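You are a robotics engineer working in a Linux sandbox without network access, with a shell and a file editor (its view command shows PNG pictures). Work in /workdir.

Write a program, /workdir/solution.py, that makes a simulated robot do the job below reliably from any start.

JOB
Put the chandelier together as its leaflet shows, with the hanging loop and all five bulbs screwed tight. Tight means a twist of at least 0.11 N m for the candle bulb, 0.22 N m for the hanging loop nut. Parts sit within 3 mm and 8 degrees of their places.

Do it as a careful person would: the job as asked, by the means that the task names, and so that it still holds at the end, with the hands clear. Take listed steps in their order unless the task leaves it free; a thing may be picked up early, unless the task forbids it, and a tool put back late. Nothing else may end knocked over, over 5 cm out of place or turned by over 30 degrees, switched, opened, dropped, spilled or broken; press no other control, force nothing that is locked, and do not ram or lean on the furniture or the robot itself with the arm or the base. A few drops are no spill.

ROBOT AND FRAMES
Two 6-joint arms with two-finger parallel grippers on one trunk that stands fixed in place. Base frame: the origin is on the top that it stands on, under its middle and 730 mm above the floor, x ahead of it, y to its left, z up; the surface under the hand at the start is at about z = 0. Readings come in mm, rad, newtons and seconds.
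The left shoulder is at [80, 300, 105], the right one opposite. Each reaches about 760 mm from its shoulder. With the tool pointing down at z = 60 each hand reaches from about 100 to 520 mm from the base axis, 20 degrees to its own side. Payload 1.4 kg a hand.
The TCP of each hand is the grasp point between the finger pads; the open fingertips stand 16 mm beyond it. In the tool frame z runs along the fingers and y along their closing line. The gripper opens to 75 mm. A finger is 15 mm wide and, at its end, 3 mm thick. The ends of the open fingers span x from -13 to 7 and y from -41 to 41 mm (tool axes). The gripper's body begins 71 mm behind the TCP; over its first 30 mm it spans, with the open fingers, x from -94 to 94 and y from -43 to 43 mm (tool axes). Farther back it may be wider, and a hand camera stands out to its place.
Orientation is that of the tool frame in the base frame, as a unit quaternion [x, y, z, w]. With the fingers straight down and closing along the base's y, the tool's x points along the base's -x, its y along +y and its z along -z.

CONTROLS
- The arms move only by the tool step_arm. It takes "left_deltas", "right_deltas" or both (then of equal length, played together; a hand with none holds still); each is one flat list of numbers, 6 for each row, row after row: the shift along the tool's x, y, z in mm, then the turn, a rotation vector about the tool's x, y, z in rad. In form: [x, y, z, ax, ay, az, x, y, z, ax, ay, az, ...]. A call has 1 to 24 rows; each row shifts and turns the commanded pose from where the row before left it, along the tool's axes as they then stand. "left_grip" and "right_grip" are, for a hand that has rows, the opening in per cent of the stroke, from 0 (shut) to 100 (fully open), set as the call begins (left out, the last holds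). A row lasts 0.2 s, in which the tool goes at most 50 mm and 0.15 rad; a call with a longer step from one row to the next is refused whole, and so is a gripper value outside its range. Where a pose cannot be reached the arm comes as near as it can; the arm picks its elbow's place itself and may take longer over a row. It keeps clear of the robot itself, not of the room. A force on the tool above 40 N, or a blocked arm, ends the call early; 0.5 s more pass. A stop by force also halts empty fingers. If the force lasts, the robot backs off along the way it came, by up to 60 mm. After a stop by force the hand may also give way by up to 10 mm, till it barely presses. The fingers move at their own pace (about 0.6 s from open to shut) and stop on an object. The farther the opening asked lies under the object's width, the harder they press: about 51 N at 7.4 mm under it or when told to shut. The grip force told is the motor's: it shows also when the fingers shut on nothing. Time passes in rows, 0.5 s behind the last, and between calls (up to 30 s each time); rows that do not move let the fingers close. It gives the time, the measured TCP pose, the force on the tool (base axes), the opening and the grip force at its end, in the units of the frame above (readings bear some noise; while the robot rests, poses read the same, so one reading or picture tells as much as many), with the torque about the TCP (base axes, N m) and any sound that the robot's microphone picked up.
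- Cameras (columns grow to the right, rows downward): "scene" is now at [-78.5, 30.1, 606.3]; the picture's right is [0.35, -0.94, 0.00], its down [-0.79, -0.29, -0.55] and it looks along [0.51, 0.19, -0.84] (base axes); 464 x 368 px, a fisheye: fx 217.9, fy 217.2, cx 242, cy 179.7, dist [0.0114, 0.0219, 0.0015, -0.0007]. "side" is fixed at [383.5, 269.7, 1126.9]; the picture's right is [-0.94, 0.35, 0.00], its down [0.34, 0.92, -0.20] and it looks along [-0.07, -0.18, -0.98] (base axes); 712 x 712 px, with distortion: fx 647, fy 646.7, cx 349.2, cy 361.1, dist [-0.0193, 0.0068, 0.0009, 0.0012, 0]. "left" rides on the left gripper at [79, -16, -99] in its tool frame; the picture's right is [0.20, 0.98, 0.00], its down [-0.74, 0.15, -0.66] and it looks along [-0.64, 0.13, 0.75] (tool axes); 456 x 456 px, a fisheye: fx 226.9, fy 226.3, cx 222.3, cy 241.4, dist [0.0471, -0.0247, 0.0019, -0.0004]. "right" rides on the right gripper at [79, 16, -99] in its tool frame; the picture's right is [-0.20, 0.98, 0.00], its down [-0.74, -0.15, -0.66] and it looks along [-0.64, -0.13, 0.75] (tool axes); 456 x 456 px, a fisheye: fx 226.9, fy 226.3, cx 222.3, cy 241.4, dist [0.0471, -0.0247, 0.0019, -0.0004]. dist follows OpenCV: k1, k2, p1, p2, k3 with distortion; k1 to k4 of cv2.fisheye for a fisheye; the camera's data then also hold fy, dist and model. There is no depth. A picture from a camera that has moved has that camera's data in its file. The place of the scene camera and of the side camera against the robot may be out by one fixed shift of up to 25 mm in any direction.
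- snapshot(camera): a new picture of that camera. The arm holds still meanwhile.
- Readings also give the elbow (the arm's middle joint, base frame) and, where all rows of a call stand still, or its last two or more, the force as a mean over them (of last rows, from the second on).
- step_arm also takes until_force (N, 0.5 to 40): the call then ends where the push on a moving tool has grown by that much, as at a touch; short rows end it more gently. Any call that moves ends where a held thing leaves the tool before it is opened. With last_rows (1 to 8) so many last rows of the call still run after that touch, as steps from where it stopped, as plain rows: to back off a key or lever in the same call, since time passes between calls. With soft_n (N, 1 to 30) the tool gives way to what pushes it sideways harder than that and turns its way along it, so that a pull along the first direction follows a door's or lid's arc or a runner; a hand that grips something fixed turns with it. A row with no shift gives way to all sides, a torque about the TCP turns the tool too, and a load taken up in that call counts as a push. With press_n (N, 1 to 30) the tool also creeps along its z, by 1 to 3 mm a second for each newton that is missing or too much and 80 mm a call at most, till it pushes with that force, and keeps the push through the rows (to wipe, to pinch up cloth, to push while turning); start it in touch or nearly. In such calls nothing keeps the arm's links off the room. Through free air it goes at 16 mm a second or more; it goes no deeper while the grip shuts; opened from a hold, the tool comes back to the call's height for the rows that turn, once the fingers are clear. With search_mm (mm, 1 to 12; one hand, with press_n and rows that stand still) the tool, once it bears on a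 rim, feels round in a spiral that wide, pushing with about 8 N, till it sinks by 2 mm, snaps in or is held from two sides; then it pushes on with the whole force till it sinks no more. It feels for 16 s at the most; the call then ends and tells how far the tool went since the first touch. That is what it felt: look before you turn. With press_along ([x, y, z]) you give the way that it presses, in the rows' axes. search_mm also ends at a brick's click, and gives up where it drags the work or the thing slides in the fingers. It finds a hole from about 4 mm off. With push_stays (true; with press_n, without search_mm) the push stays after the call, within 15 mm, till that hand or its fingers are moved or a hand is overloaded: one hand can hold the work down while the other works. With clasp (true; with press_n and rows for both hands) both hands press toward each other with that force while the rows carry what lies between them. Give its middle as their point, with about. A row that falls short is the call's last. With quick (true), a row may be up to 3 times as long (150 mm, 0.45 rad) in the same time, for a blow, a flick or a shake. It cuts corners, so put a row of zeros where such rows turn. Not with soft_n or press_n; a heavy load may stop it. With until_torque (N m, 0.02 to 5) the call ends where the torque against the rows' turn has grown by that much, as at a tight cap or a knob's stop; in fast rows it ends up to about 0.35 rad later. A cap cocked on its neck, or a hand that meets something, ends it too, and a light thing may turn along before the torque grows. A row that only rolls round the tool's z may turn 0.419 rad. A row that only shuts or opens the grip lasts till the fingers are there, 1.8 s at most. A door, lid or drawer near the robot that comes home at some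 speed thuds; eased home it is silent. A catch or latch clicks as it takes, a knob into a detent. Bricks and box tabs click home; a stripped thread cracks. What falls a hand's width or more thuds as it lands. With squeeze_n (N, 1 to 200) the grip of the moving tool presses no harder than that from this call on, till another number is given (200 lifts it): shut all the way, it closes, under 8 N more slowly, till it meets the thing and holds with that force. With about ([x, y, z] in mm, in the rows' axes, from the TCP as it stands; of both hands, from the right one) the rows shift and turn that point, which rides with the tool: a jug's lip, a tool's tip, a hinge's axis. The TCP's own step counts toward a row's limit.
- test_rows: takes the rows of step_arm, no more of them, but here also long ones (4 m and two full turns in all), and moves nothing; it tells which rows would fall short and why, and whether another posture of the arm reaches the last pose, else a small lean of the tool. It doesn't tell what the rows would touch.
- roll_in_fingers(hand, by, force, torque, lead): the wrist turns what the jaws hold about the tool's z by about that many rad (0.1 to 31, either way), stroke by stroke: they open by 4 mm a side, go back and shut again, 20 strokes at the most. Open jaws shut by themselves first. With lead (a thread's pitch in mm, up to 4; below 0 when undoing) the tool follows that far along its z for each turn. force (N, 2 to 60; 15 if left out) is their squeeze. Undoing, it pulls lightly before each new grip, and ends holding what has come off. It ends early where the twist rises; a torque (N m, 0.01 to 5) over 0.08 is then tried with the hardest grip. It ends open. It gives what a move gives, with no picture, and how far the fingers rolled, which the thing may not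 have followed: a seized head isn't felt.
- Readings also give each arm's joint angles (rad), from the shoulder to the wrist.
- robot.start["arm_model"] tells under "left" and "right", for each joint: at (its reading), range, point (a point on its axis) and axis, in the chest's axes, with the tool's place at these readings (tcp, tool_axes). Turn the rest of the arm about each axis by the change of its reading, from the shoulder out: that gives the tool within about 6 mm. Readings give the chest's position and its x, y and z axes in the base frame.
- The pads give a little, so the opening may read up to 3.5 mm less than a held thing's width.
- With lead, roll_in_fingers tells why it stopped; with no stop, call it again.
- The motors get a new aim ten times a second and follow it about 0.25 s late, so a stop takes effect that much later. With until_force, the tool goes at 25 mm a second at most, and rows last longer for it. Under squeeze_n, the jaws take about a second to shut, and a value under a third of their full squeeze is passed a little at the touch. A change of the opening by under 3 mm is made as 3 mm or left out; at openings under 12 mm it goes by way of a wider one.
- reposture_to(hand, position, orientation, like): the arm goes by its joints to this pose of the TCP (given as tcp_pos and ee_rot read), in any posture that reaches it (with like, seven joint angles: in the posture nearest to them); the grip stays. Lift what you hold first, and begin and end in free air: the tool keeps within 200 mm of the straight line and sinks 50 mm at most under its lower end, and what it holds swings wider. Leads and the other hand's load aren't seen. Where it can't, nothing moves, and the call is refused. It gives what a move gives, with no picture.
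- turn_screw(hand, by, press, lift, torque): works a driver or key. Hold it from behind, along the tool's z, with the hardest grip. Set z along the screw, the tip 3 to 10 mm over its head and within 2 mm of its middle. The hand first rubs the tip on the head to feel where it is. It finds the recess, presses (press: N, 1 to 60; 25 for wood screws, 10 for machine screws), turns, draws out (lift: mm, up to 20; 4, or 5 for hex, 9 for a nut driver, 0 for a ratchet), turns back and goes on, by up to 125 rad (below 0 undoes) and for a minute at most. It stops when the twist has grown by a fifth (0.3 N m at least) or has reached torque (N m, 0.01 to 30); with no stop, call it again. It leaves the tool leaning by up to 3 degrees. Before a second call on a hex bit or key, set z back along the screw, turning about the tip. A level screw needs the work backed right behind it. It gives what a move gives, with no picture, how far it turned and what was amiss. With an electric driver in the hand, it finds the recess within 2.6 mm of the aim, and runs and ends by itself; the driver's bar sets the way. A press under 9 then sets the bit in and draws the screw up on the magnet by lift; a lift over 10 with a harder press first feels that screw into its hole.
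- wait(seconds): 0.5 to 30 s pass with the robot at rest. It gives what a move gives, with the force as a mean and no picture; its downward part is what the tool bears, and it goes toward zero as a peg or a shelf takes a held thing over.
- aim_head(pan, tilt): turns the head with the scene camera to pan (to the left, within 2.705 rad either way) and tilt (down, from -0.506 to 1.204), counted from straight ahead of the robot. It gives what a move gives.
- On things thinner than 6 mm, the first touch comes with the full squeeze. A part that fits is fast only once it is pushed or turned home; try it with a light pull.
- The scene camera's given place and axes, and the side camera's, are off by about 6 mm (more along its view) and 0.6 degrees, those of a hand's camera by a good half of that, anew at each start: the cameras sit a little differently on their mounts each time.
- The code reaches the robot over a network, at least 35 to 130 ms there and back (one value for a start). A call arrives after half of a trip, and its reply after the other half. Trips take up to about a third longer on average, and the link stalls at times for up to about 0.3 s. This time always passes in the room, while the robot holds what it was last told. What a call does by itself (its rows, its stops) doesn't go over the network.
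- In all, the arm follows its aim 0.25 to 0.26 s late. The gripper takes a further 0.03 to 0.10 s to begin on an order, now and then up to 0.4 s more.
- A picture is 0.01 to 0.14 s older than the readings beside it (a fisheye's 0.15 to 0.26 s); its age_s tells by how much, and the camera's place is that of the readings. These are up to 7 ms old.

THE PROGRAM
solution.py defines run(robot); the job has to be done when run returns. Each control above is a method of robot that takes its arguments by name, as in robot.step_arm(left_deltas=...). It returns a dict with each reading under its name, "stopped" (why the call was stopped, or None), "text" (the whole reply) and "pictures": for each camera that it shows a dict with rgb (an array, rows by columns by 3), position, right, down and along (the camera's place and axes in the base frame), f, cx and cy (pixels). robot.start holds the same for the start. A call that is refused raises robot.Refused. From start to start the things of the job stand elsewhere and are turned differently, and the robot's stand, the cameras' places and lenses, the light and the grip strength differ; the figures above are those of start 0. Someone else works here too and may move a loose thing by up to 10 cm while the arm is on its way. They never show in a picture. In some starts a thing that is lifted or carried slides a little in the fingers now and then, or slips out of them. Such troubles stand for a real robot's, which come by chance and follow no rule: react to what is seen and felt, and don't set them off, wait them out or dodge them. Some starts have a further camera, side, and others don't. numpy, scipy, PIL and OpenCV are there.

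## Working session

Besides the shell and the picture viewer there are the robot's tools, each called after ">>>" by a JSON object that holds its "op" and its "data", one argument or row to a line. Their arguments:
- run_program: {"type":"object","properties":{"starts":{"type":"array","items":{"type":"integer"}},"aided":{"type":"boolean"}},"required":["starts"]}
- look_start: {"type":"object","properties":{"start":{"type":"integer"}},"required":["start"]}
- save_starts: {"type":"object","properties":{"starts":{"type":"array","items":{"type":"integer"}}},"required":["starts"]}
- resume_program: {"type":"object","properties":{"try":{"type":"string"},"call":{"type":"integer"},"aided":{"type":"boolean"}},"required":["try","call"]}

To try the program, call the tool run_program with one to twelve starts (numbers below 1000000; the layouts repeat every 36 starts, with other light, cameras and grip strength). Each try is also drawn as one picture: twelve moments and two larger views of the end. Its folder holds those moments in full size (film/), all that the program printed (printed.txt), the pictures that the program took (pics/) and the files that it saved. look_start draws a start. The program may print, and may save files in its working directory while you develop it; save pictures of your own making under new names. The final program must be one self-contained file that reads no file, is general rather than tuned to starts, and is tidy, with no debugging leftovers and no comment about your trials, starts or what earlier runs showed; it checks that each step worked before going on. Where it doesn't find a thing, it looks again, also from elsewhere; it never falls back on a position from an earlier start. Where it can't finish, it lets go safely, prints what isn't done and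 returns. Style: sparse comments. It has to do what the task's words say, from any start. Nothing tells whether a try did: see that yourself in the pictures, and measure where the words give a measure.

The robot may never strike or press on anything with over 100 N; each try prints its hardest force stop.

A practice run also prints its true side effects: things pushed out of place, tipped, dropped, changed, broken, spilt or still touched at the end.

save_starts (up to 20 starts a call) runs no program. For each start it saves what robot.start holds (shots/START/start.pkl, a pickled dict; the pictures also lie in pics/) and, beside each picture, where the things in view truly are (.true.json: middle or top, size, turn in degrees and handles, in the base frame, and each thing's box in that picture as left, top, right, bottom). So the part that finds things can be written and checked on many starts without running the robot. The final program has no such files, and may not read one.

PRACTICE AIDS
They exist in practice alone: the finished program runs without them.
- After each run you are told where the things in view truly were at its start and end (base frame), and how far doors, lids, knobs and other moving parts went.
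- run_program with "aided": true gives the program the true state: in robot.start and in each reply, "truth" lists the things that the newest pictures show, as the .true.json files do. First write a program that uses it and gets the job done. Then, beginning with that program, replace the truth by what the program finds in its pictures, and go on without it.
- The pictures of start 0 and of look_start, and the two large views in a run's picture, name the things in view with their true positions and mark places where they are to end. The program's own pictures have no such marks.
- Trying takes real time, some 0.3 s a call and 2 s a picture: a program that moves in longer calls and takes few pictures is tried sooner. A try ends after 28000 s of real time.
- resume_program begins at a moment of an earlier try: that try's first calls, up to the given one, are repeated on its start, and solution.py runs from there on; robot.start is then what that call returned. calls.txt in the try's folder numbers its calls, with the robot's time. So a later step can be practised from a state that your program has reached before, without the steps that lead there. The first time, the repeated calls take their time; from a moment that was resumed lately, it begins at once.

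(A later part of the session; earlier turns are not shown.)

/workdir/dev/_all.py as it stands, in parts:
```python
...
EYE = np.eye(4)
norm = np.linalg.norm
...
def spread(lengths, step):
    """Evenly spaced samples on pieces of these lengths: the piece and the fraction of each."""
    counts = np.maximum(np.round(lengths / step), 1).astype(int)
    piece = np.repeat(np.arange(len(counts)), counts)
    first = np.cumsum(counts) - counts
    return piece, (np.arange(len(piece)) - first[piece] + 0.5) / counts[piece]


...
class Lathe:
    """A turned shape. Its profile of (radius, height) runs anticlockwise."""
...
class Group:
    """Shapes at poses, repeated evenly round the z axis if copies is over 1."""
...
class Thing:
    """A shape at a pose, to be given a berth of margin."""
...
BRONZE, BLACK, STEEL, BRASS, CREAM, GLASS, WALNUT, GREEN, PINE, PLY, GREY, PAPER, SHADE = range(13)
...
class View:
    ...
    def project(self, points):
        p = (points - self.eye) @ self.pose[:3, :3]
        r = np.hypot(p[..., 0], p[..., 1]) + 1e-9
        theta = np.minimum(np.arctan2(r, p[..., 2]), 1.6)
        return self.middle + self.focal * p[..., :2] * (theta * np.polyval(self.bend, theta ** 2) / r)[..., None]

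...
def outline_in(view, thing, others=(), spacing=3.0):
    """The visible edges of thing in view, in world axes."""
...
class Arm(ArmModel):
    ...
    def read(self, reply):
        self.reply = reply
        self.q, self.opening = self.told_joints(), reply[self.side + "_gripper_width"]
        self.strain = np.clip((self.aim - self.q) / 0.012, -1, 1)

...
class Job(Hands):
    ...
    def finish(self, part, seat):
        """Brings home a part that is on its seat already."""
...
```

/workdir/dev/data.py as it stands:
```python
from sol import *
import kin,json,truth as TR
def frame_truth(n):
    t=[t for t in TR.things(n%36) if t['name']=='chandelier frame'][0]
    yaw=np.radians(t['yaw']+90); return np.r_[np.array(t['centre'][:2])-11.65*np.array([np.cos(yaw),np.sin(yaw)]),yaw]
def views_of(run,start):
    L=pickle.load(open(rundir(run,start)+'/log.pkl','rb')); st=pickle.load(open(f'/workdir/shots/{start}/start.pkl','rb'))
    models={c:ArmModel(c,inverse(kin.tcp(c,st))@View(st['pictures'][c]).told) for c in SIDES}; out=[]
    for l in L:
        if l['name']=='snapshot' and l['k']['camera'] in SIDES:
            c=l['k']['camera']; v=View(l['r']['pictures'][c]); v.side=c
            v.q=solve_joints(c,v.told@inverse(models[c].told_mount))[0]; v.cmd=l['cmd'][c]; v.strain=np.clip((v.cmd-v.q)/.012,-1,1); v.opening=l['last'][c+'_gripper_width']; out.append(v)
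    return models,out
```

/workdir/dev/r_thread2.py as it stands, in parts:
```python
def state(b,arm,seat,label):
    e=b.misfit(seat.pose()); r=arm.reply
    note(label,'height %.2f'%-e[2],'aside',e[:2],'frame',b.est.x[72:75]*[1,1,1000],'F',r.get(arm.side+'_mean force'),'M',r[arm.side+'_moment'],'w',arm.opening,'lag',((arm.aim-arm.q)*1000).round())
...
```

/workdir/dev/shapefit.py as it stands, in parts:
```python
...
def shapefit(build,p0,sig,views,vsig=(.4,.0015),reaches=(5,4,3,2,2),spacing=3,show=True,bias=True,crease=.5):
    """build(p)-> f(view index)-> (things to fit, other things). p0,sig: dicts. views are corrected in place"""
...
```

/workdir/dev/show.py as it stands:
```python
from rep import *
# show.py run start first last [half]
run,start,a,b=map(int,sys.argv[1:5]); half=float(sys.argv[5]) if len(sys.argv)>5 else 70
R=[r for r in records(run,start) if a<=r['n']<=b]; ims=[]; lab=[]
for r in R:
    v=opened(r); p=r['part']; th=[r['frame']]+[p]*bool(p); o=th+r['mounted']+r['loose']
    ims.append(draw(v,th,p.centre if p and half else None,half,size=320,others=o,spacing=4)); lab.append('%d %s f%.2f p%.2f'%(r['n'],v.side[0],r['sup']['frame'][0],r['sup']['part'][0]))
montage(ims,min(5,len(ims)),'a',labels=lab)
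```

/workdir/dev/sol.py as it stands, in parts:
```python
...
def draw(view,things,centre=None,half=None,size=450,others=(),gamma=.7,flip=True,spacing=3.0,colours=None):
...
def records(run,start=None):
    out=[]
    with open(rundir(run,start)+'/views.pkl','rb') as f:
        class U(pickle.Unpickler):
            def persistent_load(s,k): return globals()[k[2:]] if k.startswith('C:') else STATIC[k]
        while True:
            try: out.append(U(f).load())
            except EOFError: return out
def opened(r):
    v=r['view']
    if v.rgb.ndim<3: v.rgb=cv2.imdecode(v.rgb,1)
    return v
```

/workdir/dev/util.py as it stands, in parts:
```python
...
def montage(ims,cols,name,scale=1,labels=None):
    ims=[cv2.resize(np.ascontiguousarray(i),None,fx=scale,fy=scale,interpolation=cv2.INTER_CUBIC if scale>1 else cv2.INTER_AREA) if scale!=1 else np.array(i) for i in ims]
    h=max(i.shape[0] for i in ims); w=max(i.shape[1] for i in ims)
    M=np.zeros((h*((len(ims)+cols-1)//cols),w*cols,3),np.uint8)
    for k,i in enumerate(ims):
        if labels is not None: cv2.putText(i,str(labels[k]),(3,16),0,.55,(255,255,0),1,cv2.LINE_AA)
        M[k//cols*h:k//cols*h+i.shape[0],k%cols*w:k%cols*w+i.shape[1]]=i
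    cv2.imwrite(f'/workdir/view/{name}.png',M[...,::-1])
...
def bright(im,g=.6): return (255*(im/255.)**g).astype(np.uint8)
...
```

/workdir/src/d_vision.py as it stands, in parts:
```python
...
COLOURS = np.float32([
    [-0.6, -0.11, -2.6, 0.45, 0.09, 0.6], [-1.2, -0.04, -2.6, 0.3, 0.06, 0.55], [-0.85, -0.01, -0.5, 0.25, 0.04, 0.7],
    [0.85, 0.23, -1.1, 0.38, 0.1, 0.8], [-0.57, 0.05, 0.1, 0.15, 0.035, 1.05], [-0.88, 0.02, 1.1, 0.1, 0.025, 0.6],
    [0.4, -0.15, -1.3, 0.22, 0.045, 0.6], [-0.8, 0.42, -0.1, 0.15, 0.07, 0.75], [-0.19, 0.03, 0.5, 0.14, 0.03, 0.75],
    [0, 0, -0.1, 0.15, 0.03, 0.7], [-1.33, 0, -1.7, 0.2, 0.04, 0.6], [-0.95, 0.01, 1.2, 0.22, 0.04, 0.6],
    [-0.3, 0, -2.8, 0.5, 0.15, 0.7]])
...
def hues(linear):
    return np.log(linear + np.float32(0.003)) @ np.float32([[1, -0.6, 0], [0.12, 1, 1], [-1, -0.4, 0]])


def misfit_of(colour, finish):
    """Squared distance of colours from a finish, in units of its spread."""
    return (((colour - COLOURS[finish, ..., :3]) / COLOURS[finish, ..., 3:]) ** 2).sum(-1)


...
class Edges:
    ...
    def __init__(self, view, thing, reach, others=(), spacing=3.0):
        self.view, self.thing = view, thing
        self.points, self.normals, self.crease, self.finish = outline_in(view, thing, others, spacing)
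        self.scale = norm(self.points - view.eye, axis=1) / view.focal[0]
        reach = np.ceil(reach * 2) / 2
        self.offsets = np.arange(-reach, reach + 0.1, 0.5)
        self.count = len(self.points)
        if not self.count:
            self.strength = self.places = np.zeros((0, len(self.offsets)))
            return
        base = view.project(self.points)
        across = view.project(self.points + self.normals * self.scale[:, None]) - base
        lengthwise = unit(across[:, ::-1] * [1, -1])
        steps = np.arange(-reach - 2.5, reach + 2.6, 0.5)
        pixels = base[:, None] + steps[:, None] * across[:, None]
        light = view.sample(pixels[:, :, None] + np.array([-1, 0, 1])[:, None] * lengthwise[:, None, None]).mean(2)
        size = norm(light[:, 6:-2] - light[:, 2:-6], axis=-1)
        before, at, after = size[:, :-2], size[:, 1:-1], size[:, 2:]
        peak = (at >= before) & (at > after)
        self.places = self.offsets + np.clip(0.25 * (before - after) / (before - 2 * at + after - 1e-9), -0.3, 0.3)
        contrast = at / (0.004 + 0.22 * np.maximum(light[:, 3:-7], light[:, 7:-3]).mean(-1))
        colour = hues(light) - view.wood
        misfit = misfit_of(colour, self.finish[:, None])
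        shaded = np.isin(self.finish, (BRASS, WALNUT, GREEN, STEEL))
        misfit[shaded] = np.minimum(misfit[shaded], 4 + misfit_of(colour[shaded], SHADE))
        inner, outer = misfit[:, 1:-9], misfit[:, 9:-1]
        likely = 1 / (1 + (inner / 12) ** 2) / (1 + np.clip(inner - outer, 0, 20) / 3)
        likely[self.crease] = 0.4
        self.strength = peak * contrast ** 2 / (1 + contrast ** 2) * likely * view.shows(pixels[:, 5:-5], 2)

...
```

View /workdir/view/a.png

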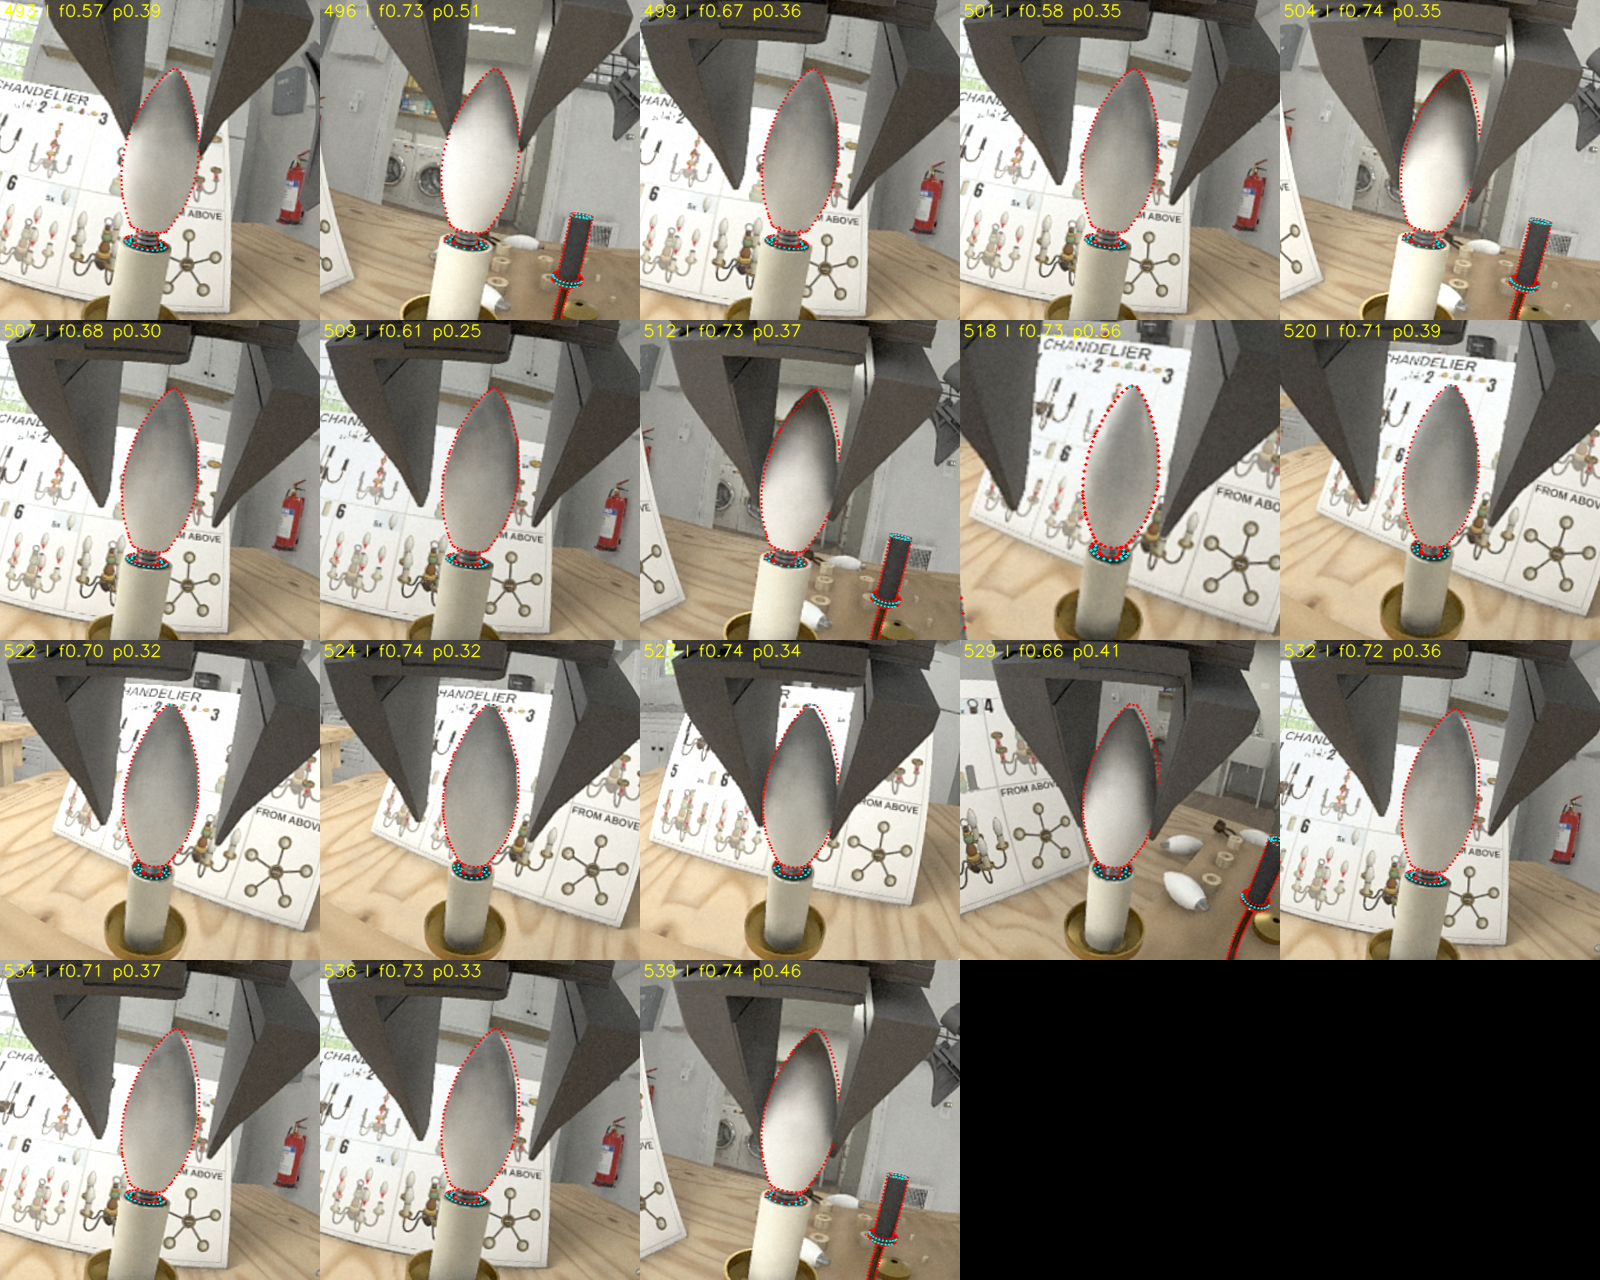

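```bash
cd /workdir; cat dev/replay.py dev/rep.py dev/truth.py dev/t44.py; grep -n "SEAT 1 " -A40 runs/020_start3/printed.txt | cut -c1-160
```

```text
from rep import *
from fake import Fake
import copy
def survey_records(run,start):
    R=records(run,start); n=R[-1]['n']; 
    return [r for r in R if r['n']==n] if sum(r['n']==n for r in R)>5 else R
def bench_for(run,start):
    return Bench(Fake(start))
def feed(b,R):
    for r in R:
        v=copy.copy(opened(r)); arm=b.arms[v.side]; arm.q,arm.strain,arm.opening=v.state
        b.est.travel(v.side); b.est.pose_view(v)
        if len(arm.woods)<12 and (w:=v.wood_colour()) is not None: arm.woods.append(w)
        v.wood=np.median(arm.woods,0) if arm.woods else USUAL_WOOD
        yield v
def show_errors(arm):
    print((arm.errors.reshape(6,6)*np.array([[1e3]*6]*3+[[1,1,1,1e3,1e3,1e3]]*2+[[1e3]*6])).round(0).tolist())
def replayed(run,start,verbose=False):
    b=bench_for(run,start); V=[]
    def views():
        for v in feed(b,survey_records(run,start)):
            T0=v.pose.copy(); yield v
            if verbose: print(v.side,v.state[0],(offset(T0,v.pose)*[1,1,1,1e3,1e3,1e3]).round(),(b.arms[v.side].errors[LOCAL]*1e3).round())
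    it=views(); b.survey_views=lambda poses:it
    for a in b.arms.values(): a.move=lambda *x,**k:True
    return b,b.survey()
if __name__=='__main__':
    run=int(sys.argv[1])
    for start in map(int,sys.argv[2:]):
        t=time.time(); b,V=replayed(run,start,True); print(b.est.x[72:75],frame_truth(start),time.time()-t); report(start,b.loose,8)
        for c in SIDES: show_errors(b.arms[c])
from sol import *
import truth as TR
from data import frame_truth
NAMES={'brass drip cup':'cup','candle sleeve':'sleeve','brass column foot':'foot','wooden column vase':'vase','green column ball':'ball','brass column neck':'neck','candle bulb':'bulb'}
def report(start,parts,tol=6):
    for t in TR.things(start%36):
        k=NAMES.get(t['name'])
        if k is None: continue
        c=[p for p in parts if p.kind==k]
        if not c: print('   MISSING',k); continue
        p=min(c,key=lambda p:norm(p.centre-t['centre'])); e=p.centre-t['centre']; tl=np.degrees(np.arccos(p.axis[2]))
        if norm(e)>tol or min(abs(tl-t['tilt']),abs(180-tl-t['tilt']) if k in('ball','sleeve') else 99)>4: print('   off',k,e.round(1),t['centre'],round(tl),t['tilt'])
    print('  counts',{k:n for k in COUNTS if (n:=sum(p.kind==k for p in parts))!=COUNTS[k]})
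def last_ck(run,start):
    d=rundir(run,start); return undump(max(glob.glob(d+'/ck_*.pkl'),key=lambda f:int(f.split('_')[-1][:-4])))
if __name__=='__main__':
    for d in sorted(glob.glob(f'/workdir/runs/{int(sys.argv[1]):03d}_*')):
        s=int(d.split('start')[-1]); b=last_ck(sys.argv[1],s); print(s,b.est.x[72:75],frame_truth(s)); report(s,b.loose)
        print('  ',' '.join('%d:%s%.2f/%.2f'%(r['n'],r['view'].side[0],r['sup']['frame'][0],r['sup']['board'][0]) for r in records(sys.argv[1],s)))
        for c in SIDES: print('  ',c,(b.arms[c].errors[ZERO]*1000).round(),(b.arms[c].band*1000).round())
import json,glob,pickle,sys
def things(n):
    out={}
    for f in sorted(glob.glob(f'/workdir/shots/{n}/pics/*.true.json')):
        for t in json.load(open(f))['things']:
            out[(t['name'],tuple(t['centre']))]=t
    return [out[k] for k in sorted(out)]
if __name__=='__main__':
    for n in map(int,sys.argv[1:]):
        s=pickle.load(open(f'/workdir/shots/{n}/start.pkl','rb'))
        print('==',n,list(s['pictures']),s['head pan, tilt'], s['pictures']['scene']['position'], s['pictures']['scene']['rgb'].shape, s['pictures']['left']['rgb'].shape, s['left_tcp_pos'])
        for t in things(n):
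            print('  ',t['name'],t['centre'],t['size'],'yaw',t['yaw'],'tilt',t['tilt'],t['foot_top_z'],{k:v for k,v in t.items() if k not in('name','centre','size','yaw','tilt','foot_top_z','box')})
from rep import *
def theta(hold): return np.degrees(np.arctan2(hold[2,0],-hold[2,2]))
def job(run,start):
    b=fixup(undump(glob.glob(rundir(run,start)+'/ck_5[345].pkl')[0]),'%03d'%run); return b
def plan_all(b,kinds=None):
    for seat in b.seats():
        line=''; t=time.time(); part=None
        for detours in (True,True,True,False):
            if kinds and seat.kind not in kinds or not any(p.kind==seat.kind for p in b.loose): break
            try:
                for touch in (0,3,6):
                    b.allow_touch(touch); p=Planner(b).choose(seat,detours)
                    if p: break
                    line+=' touch'
                b.allow_touch(0)
                if not p: raise Stuck('')
            except Stuck as e: line+=' FAIL '+str(e); break
            line+=' %s%s %.1f t%.0f'%(p.arm.side[0],'' if p.seat is seat else '>'+p.part.kind+('H' if p.seat.depth else 'U' if p.seat.local[2,2]>.9 else 'L'),p.cost,theta(p.hold))
            if p.seat is seat: part=p.part; break
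            p.part.pose=p.seat.pose()
        part=part or next((x for x in b.loose if x.kind==seat.kind),None)
        if part: b.loose.remove(part)
        b.fix(part or Thing(SHAPES[seat.kind],EYE,seat.kind),seat)
        if line: print(seat.kind[:2]+line+' (%.0fs)'%(time.time()-t),end=' | ',flush=True)
    print()
if __name__=='__main__':
    for start in map(int,sys.argv[2:]):
        print('==',start); plan_all(job(int(sys.argv[1]),start))
28:[108 166s] checkpoint SEAT 1 vase cpu 33
29-[113 174s] inspect vase 0.47 [ 0.5   0.27  1.17  0.01 -0.02  0.  ] 0.42
30-[113 174s] PICK vase right 0.70 direct 0 [ 330.52 -256.97   37.76] 52.50
31-[115 182s] take 14 [-0.08 -0.49 -0.46  0.    0.01 -0.  ]
32-[117 185s] take 0 [-0.06 -0.12 -0.04  0.    0.   -0.  ]
33-[119 186s] grasp error [ 2.95 -1.84 -0.54 -0.01 -0.   -0.  ]
34-[121 187s] grasp error [-0.79 -0.13 -0.02  0.01  0.01 -0.  ]
35-[122 190s] width 40.00 43.80
36-[124 192s] in hand [ 0.93  0.14  1.15  0.02 -0.   -0.03]
37-[124 192s] put on 0.21 release 11.31
38-[126 200s] watch 170.00
39-[128 200s] enter [  1.95  -0.27 -16.07] [-12.76 -13.88] [372.69  88.79   1.24]
40-[130 201s] retry part (0.29 59) (0.49 59)
41-[131 201s] retry part (0.28 89) (0.42 84)
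42-[131 201s] enter [-0.96 -4.23 -4.66] [-63.52  13.34] [372.69  88.79   1.24]
43-[134 204s] enter [ 0.41  0.52 -4.15] [ 12.89 -14.98] [372.68  88.78   1.24]
44-[136 206s] retry part (0.19 54) (0.50 53)
45-[137 206s] retry part (0.28 88) (0.34 84)
46-[137 206s] enter [ 0.06  0.26 -1.46] [ 11.23 -17.9 ] [372.68  88.78   1.24]
47-[140 209s] enter [ 0.72  0.54 -0.82] [16.33  0.48] [372.8   88.76   1.24]
48-[142 210s] retry part (0.27 53) (0.52 53)
49-[143 210s] enter [0.01 1.57 0.77] [47.75 14.62] [372.8   88.78   1.24]
50-[146 212s] enter [ 0.8  -0.33 -1.14] [ 8.98 -5.14] [372.8   88.79   1.24]
51-[149 214s] enter [ 1.06 -0.18 -0.39] [13.34 -9.76] [372.8   88.79   1.24]
52-[152 215s] enter [ 0.53 -0.9  -0.85] [10.04 -8.47] [372.8   88.81   1.24]
53-[155 216s] enter [ 0.56 -0.94 -0.92] [ 9.15 -8.98] [372.79  88.82   1.24]
54-[158 218s] enter [ 0.52 -0.98 -0.91] [ 8.49 -9.04] [372.79  88.83   1.24]
55-[161 219s] enter [ 0.39 -0.96 -0.84] [ 7.48 -9.72] [372.79  88.83   1.24]
56-[164 220s] enter [ 0.54 -1.1  -0.92] [ 7.4  -9.42] [372.78  88.84   1.24]
57-[167 222s] enter [ 0.5  -1.1  -0.91] [ 7.06 -9.56] [372.78  88.85   1.24]
58-[170 223s] enter [ 0.49 -1.12 -0.91] [ 6.66 -9.73] [372.78  88.85   1.24]
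59-[173 224s] enter [ 0.48 -1.13 -0.91] [ 6.41 -9.75] [372.77  88.86   1.24]
60-[176 226s] enter [ 0.46 -1.14 -0.91] [ 6.33 -9.69] [372.77  88.87   1.24]
61-[179 227s] enter [ 0.46 -1.16 -0.9 ] [ 6.12 -9.72] [372.77  88.87   1.24]
62-[182 229s] enter [ 0.45 -1.16 -0.9 ] [ 5.92 -9.56] [372.77  88.88   1.24]
63-[185 230s] enter [-0.05 -0.6  -2.53] [ 1.7  -7.24] [372.77  88.88   1.24]
64-[188 231s] enter [-0.79 -0.46 -2.62] [ 5.91 -0.62] [372.77  88.88   1.24]
65-[191 233s] enter [0.69 0.88 0.9 ] [ 10.69 -10.96] [372.77  88.89   1.24]
66-[194 234s] enter [-0.02  0.49 -0.19] [ 7.55 -7.59] [372.77  88.89   1.24]
67-[197 236s] enter [-0.55 -0.56 -1.23] [ 1.26 -8.83] [372.77  88.89   1.24]
68-[200 237s] enter [-0.03 -0.31  0.91] [  0.09 -12.92] [372.77  88.9    1.24]
```

```bash
cd /workdir; python3 dev/show.py 20 3 124 149 55
```

```text
(no output)
```

View /workdir/view/a.png

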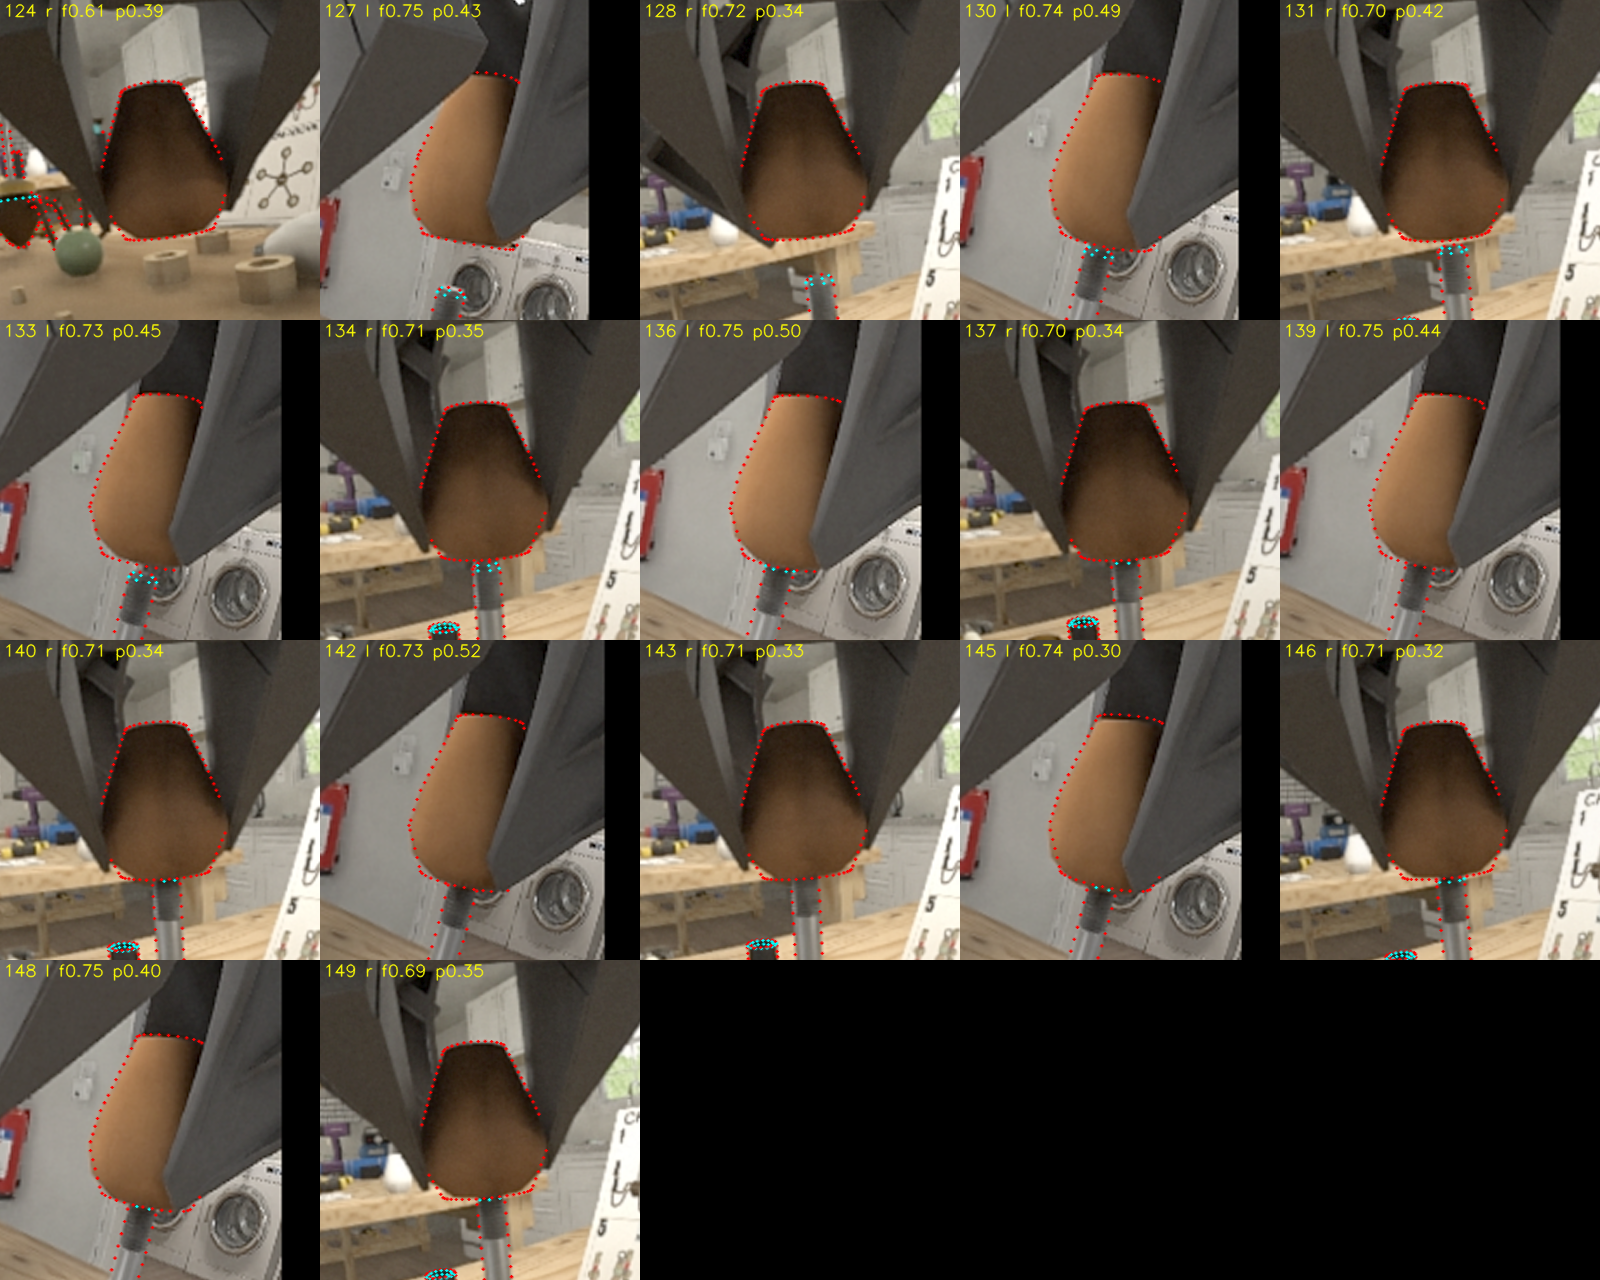

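```bash
cd /workdir; cat dev/shapefit.py; python3 dev/truth.py 3 | grep -i -E "vase|ball|neck|foot|bulb" | cut -c1-200; cat > dev/big.py <<'E'
from rep import *
# big.py half run:start:n ...
half=float(sys.argv[1]); ims=[]; lab=[]
for a in sys.argv[2:]:
    run,start,n=map(int,a.split(':')); r=[r for r in records(run,start) if r['n']==n][-1]
    v=opened(r); p=r['part']; th=[r['frame']]+[p]*bool(p); o=th+r['mounted']+r['loose']
    size=600; c=v.project(p.centre); h=half/norm(p.centre-v.eye)*227; s=size/(2*h)
    M=np.array([[-s,0,size/2+s*c[0]],[0,-s,size/2+s*c[1]]]); im=bright(cv2.warpAffine(v.rgb,M,(size,size),flags=cv2.INTER_CUBIC),.7)
    for t in th:
        P,N,cr,f=outline_in(v,t,o,2.5)
        for u in v.project(P)@M[:,:2].T+M[:,2]: cv2.circle(im,tuple(np.rint(u*8).astype(int)),10,(0,255,0),-1,cv2.LINE_AA,3)
    ims.append(im); lab.append(a)
montage(ims,min(3,len(ims)),'a',labels=lab)
E
python3 dev/big.py 38 20:3:127 20:3:128 20:3:148
```

```text
from sol import *
from scipy.spatial import cKDTree
def shapefit(build,p0,sig,views,vsig=(.4,.0015),reaches=(5,4,3,2,2),spacing=3,show=True,bias=True,crease=.5):
    """build(p)-> f(view index)-> (things to fit, other things). p0,sig: dicts. views are corrected in place"""
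    keys=list(p0); x=np.array([p0[k] for k in keys],float); x0=x.copy(); sg=np.array([sig.get(k,sig['*']) for k in keys]); b=0.
    T0=[v.pose.copy() for v in views]; n=len(x)
    for reach in reaches:
        f=build(dict(zip(keys,x))); h=np.minimum(sg*.02,.03)
        fs=[build(dict(zip(keys,x+d))) for d in np.diag(h)]
        rec=[]
        for i,v in enumerate(views):
            ts,others=f(i); pert=None; rows=[]
            for k,t in enumerate(ts):
                e=Edges(v,t,reach,list(others)+list(ts),spacing)
                if e.count<5: continue
                pert=pert or [g(i)[0] for g in fs]
                step=max(spacing*norm(t.centre-v.eye)/v.focal[0],.8); J=np.zeros((e.count,n+7))
                for j in range(n):
                    u=pert[j][k]
                    if u.shape is t.shape and (u.pose==t.pose).all(): continue
                    p,nn,_,_=u.shape.outline(apply(inverse(u.pose),v.eye),step); p=apply(u.pose,p); nn=nn@u.axis.base[:3,:3].T if 0 else nn@u.pose[:3,:3].T
                    d,m=cKDTree(np.c_[p,nn*3]).query(np.c_[e.points,e.normals*3])
                    J[:,j]=np.clip(((p[m]-e.points)*e.normals).sum(1)/h[j],-1.5 if h[j]>.005 else -500,1.5 if h[j]>.005 else 500)/e.scale
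                mid=len(e.offsets)//2
                if bias: J[:,n]=np.tanh((e.outer[:,mid].mean(-1)-e.inner[:,mid].mean(-1))/20)
                J[:,n+1:]=-e.rates(v.eye); rows.append((e,J))
            rec.append(rows)
        dx=np.zeros(n+1); dx[n]=b; dv=np.zeros((len(views),6)); vs=np.repeat(vsig,3)
        for it in range(6):
            H=np.diag(np.r_[1/sg**2,1]); g=np.r_[(x0-x)/sg**2,0]; keep=[]; R=[]
            for i,rows in enumerate(rec):
                A=np.zeros((n+7,n+7)); r=np.zeros(n+7)
                for e,J in rows:
                    m=J@np.r_[dx,dv[i]]; mis,w=e.match(m,max(reach/2.5*.85**it,.6)); w=w*np.where(e.crease,crease,1)
                    A+=(J.T*w)@J; r+=(J.T*w)@(mis+m); R.append((mis,w))
                A[n+1:,n+1:]+=np.diag(1/vs**2); r[n+1:]+=offset(views[i].pose,T0[i])/vs**2
                K=np.linalg.inv(A[n+1:,n+1:]); H+=A[:n+1,:n+1]-A[:n+1,n+1:]@K@A[n+1:,:n+1]; g+=r[:n+1]-A[:n+1,n+1:]@K@r[n+1:]; keep.append((K,A[n+1:,:n+1],r[n+1:]))
            dx=np.linalg.solve(H,g); dv=np.array([K@(r-B@dx) for K,B,r in keep])
        x=x+dx[:n]; b=dx[n]
        for v,d in zip(views,dv): v.pose=nudged(v.pose,d)
        mis,w=np.concatenate([r[0] for r in R]),np.concatenate([r[1] for r in R])
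        if show: print('reach',reach,'pts',len(w),'mean w %.3f rms %.3f bias %.3f'%(w.mean(),np.sqrt((w*mis**2).sum()/w.sum()),b))
    sd=np.sqrt(np.diag(np.linalg.inv(H)))
    if show: print(', '.join(f'{k}={v:.3f}' if s<.005 else f'{k}={v:.2f}'+(f'(±{s:.1f})' if s>.25 else '') for k,v,s in zip(keys,x,sd)))
    return dict(zip(keys,x))
def six(p,name): return np.array([p[name+k] for k in 'xyzabc'])
def sixes(name,v=(0,)*6,s=(5,.02)): return dict(zip([name+k for k in 'xyzabc'],v)),dict(zip([name+k for k in 'xyzabc'],np.repeat(s,3)))
   brass column foot [271.0, -336.0, 17.0] [54.0, 54.0, 16.0] yaw -82.0 tilt 20 [-1.0, 35.0] {}
   brass column neck [165.0, -159.0, 8.0] [32.0, 32.0, 15.0] yaw 116.0 tilt 0 [0.0, 15.0] {}
   candle bulb [567.0, -206.0, 16.0] [35.0, 35.0, 89.0] yaw 57.0 tilt 78 [-17.0, 49.0] {}
   green column ball [383.0, -77.0, 29.0] [38.0, 38.0, 34.0] yaw -98.0 tilt 0 [12.0, 46.0] {}
   wooden column vase [343.0, -252.0, 37.0] [44.0, 44.0, 50.0] yaw 30.0 tilt 0 [12.0, 62.0] {}
```

View /workdir/view/a.png

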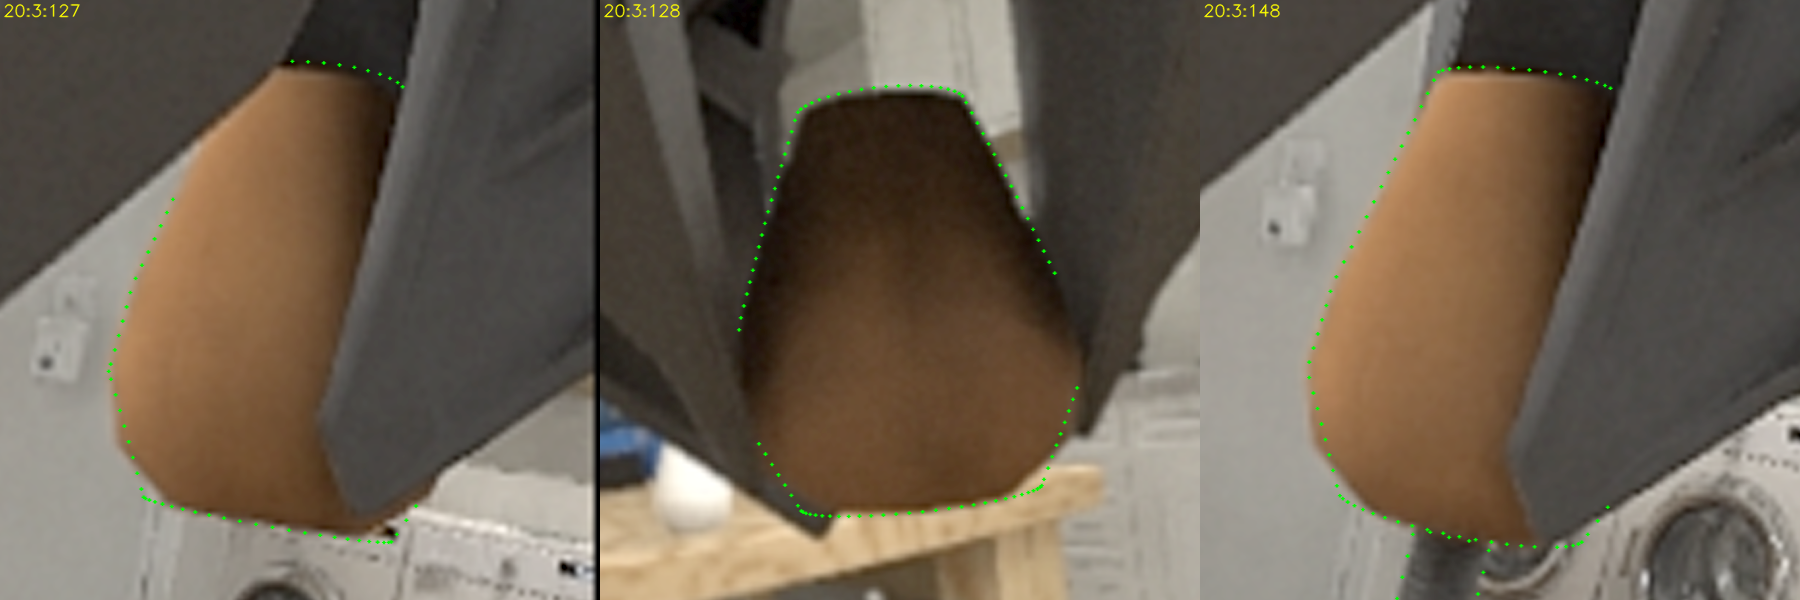

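```bash
cd /workdir; python3 - <<'E'
import re
s=open('src/d_vision.py').read()
s=s.replace('''        colour = hues(light) - view.wood
        misfit = misfit_of(colour, self.finish[:, None])
        shaded = np.isin(self.finish, (BRASS, WALNUT, GREEN, STEEL))
        misfit[shaded] = np.minimum(misfit[shaded], 4 + misfit_of(colour[shaded], SHADE))
''','''        colour = hues(light) - view.wood
        misfit = misfit_of(colour, self.finish[:, None], 0.4)
        shaded = np.isin(self.finish, (BRASS, WALNUT, GREEN, STEEL))
        misfit[shaded] = np.minimum(misfit[shaded], 3 + misfit_of(colour[shaded], SHADE, 0.4))
''')
s=s.replace('''def misfit_of(colour, finish):
    """Squared distance of colours from a finish, in units of its spread."""
    return (((colour - COLOURS[finish, ..., :3]) / COLOURS[finish, ..., 3:]) ** 2).sum(-1)
''','''def misfit_of(colour, finish, shade=1.0):
    """Squared distance of colours from a finish, in units of its spread; being too dark counts by shade."""
    gap = (colour - COLOURS[finish, ..., :3]) / COLOURS[finish, ..., 3:]
    return gap[..., 0] ** 2 + gap[..., 1] ** 2 + np.maximum(gap[..., 2], -shade * gap[..., 2]) ** 2
''')
open('src/d_vision.py','w').write(s)
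E
cat > dev/refit.py <<'E'
from shapefit import *
import copy
def views_of(kind,runs,most=40,far=200):
    out=[]
    for run,start in runs:
        last=None
        for r in records(run,start):
            p=r['part']
            if p and p.kind==kind and norm(p.centre-r['view'].eye)<far and r['sup']['part'][0]>.2 and r['sup']['part'][1]>30:
                key=(r['view'].side,tuple((r['view'].state[0]*12).round()))
                if key in [o[0] for o in out]: continue
                out.append((key,r))
    out=[o[1] for o in out]; idx=np.linspace(0,len(out)-1,min(most,len(out))).astype(int); return [out[i] for i in idx]
def refit(kind,runs,make,p0,sig,**k):
    R=views_of(kind,runs,**k); V=[copy.copy(opened(r)) for r in R]; print(len(V),'views')
    def build(p):
        s=make(p)
        return lambda i:([Thing(s,R[i]['part'].pose,kind)],[t for t in [R[i]['frame']]+R[i]['mounted']+R[i]['loose'] if t is not R[i]['part']])
    p=shapefit(build,p0,sig,V,vsig=(4,.035),bias=False,reaches=(4,3,3,2,2),spacing=2)
    f=build(p); ims=[draw(V[i],f(i)[0],f(i)[0][0].centre,f(i)[0][0].shape.radius*1.1,400,f(i)[1],colours=[(0,255,0)]) for i in np.linspace(0,len(V)-1,8).astype(int)]
    montage(ims,4,'a'); return p
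def lathe(points,finish):
    """points: (r,z) with entries either numbers or (name,value)"""
    p0={}
    for pt in points:
        for c in pt:
            if isinstance(c,tuple): p0[c[0]]=c[1]
    return (lambda p:Lathe([[p[c[0]] if isinstance(c,tuple) else c for c in pt] for pt in points],finish)),p0
E
cat > dev/t47.py <<'E'
from refit import *
make,p0=lathe([(5.3,0),(('r0',14),0),(('r1',19),('z1',6)),(22,('z2',15)),(('r3',20.5),('z3',24)),(('r4',16),('z4',36)),(('r5',11),50),(5.3,50)],WALNUT)
refit('vase',[(20,3)],make,p0,{'*':1.5})
E
python3 dev/t47.py
```

```text
13 views
reach 4 pts 1729 mean w 0.508 rms 0.229 bias 0.000
reach 3 pts 1735 mean w 0.499 rms 0.195 bias 0.000
reach 3 pts 1745 mean w 0.503 rms 0.191 bias 0.000
reach 2 pts 1739 mean w 0.502 rms 0.190 bias 0.000
reach 2 pts 1743 mean w 0.502 rms 0.190 bias 0.000
r0=12.44, r1=19.59, z1=5.88, z2=14.92(±0.5), r3=20.23(±0.3), z3=24.92(±0.9), r4=16.25(±0.5), z4=36.09(±1.4), r5=10.89
```

View /workdir/view/a.png

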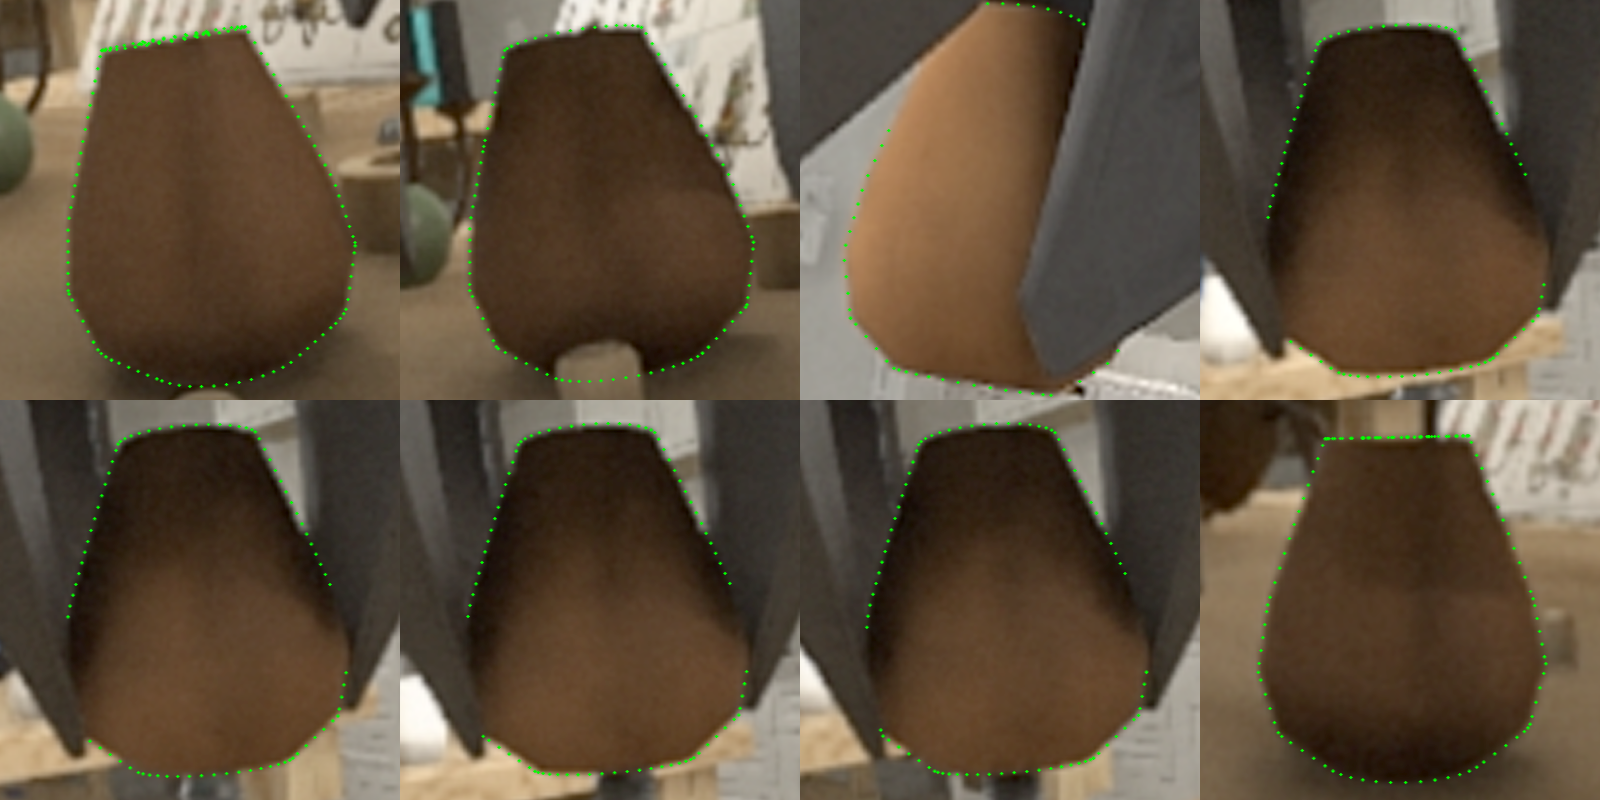

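```bash
cd /workdir; cat > dev/t47.py <<'E'
from refit import *
k=sys.argv[1]
if k=='foot':
    make,p0=lathe([(5.3,0),(('r0',26.5),0),(27,('z0',2)),(27,('z1',8.9)),(('r2',18.4),('z2',13)),(('r3',8.1),16),(5.3,16)],BRASS); refit('foot',[(20,3),(20,5)],make,p0,{'*':1.})
if k=='cup':
    make,p0=lathe([(10.8,0),(('r0',13.7),0),(('r1',20),('z1',2.3)),(26,('z2',4.7)),(26,('z3',14)),(25,('z3',14)),(25,5.3),(14,2.7),(10.8,2.7)],BRASS); refit('cup',[(20,7),(20,8)],make,p0,{'*':1.})
if k=='sleeve':
    make,p0=lathe([(('ri',10.8),0),(('r',12.5),0),(('r',12.5),56),(('ri',10.8),56)],CREAM); refit('sleeve',[(20,7),(20,8)],make,p0,{'*':1.})
if k=='bulb':
    pts=[(0,11),(('r0',8.9),11),(('r1',10.9),15),(('r2',14.7),24),(('r3',16.9),34),(17.5,44),(('r5',16.3),54),(('r6',14.1),64),(('r7',10.1),74),(('r8',5.3),83),(('r9',1.7),('top',87.2)),(0,('top',87.2))]
    m,p0=lathe(pts,GLASS); m2,p2=lathe([(0,('b',0)),(('s0',3.2),('b',0)),(('s1',5.1),('c',1.8)),(('s1',5.1),11),(0,11)],STEEL); p0.update(p2)
    refit('bulb',[(20,7),(20,8)],lambda p:Group([(m2(p),EYE),(m(p),EYE)]),p0,{'*':1.},most=60)
import shutil; shutil.copy('/workdir/view/a.png',f'/workdir/view/{k}.png')
E
for k in foot cup sleeve bulb; do python3 dev/t47.py $k | tail -2; done; python3 -c "
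import cv2,numpy as np
cv2.imwrite('view/a.png',cv2.resize(np.vstack([cv2.imread(f'view/{k}.png')[:400 if k!='bulb' else 800] for k in ('foot','cup','bulb')]),None,fx=.85,fy=.85,interpolation=cv2.INTER_AREA))"
```

```text
reach 2 pts 5349 mean w 0.323 rms 0.215 bias 0.000
r0=26.92, z0=2.03(±1.0), z1=9.02, r2=18.31(±0.9), z2=13.06(±0.4), r3=11.13(±0.3)
reach 2 pts 17736 mean w 0.298 rms 0.257 bias 0.000
r0=13.70(±1.0), r1=20.14(±0.6), z1=2.22(±1.0), z2=4.02, z3=13.55
reach 2 pts 7927 mean w 0.443 rms 0.219 bias 0.000
ri=10.68, r=12.51
reach 2 pts 10594 mean w 0.394 rms 0.233 bias 0.000
r0=9.10, r1=11.00, r2=14.74, r3=16.94, r5=16.27, r6=14.12, r7=10.18, r8=5.29, r9=1.70, top=87.18, b=0.94(±0.4), s0=3.17(±1.0), s1=5.53, c=1.07
```

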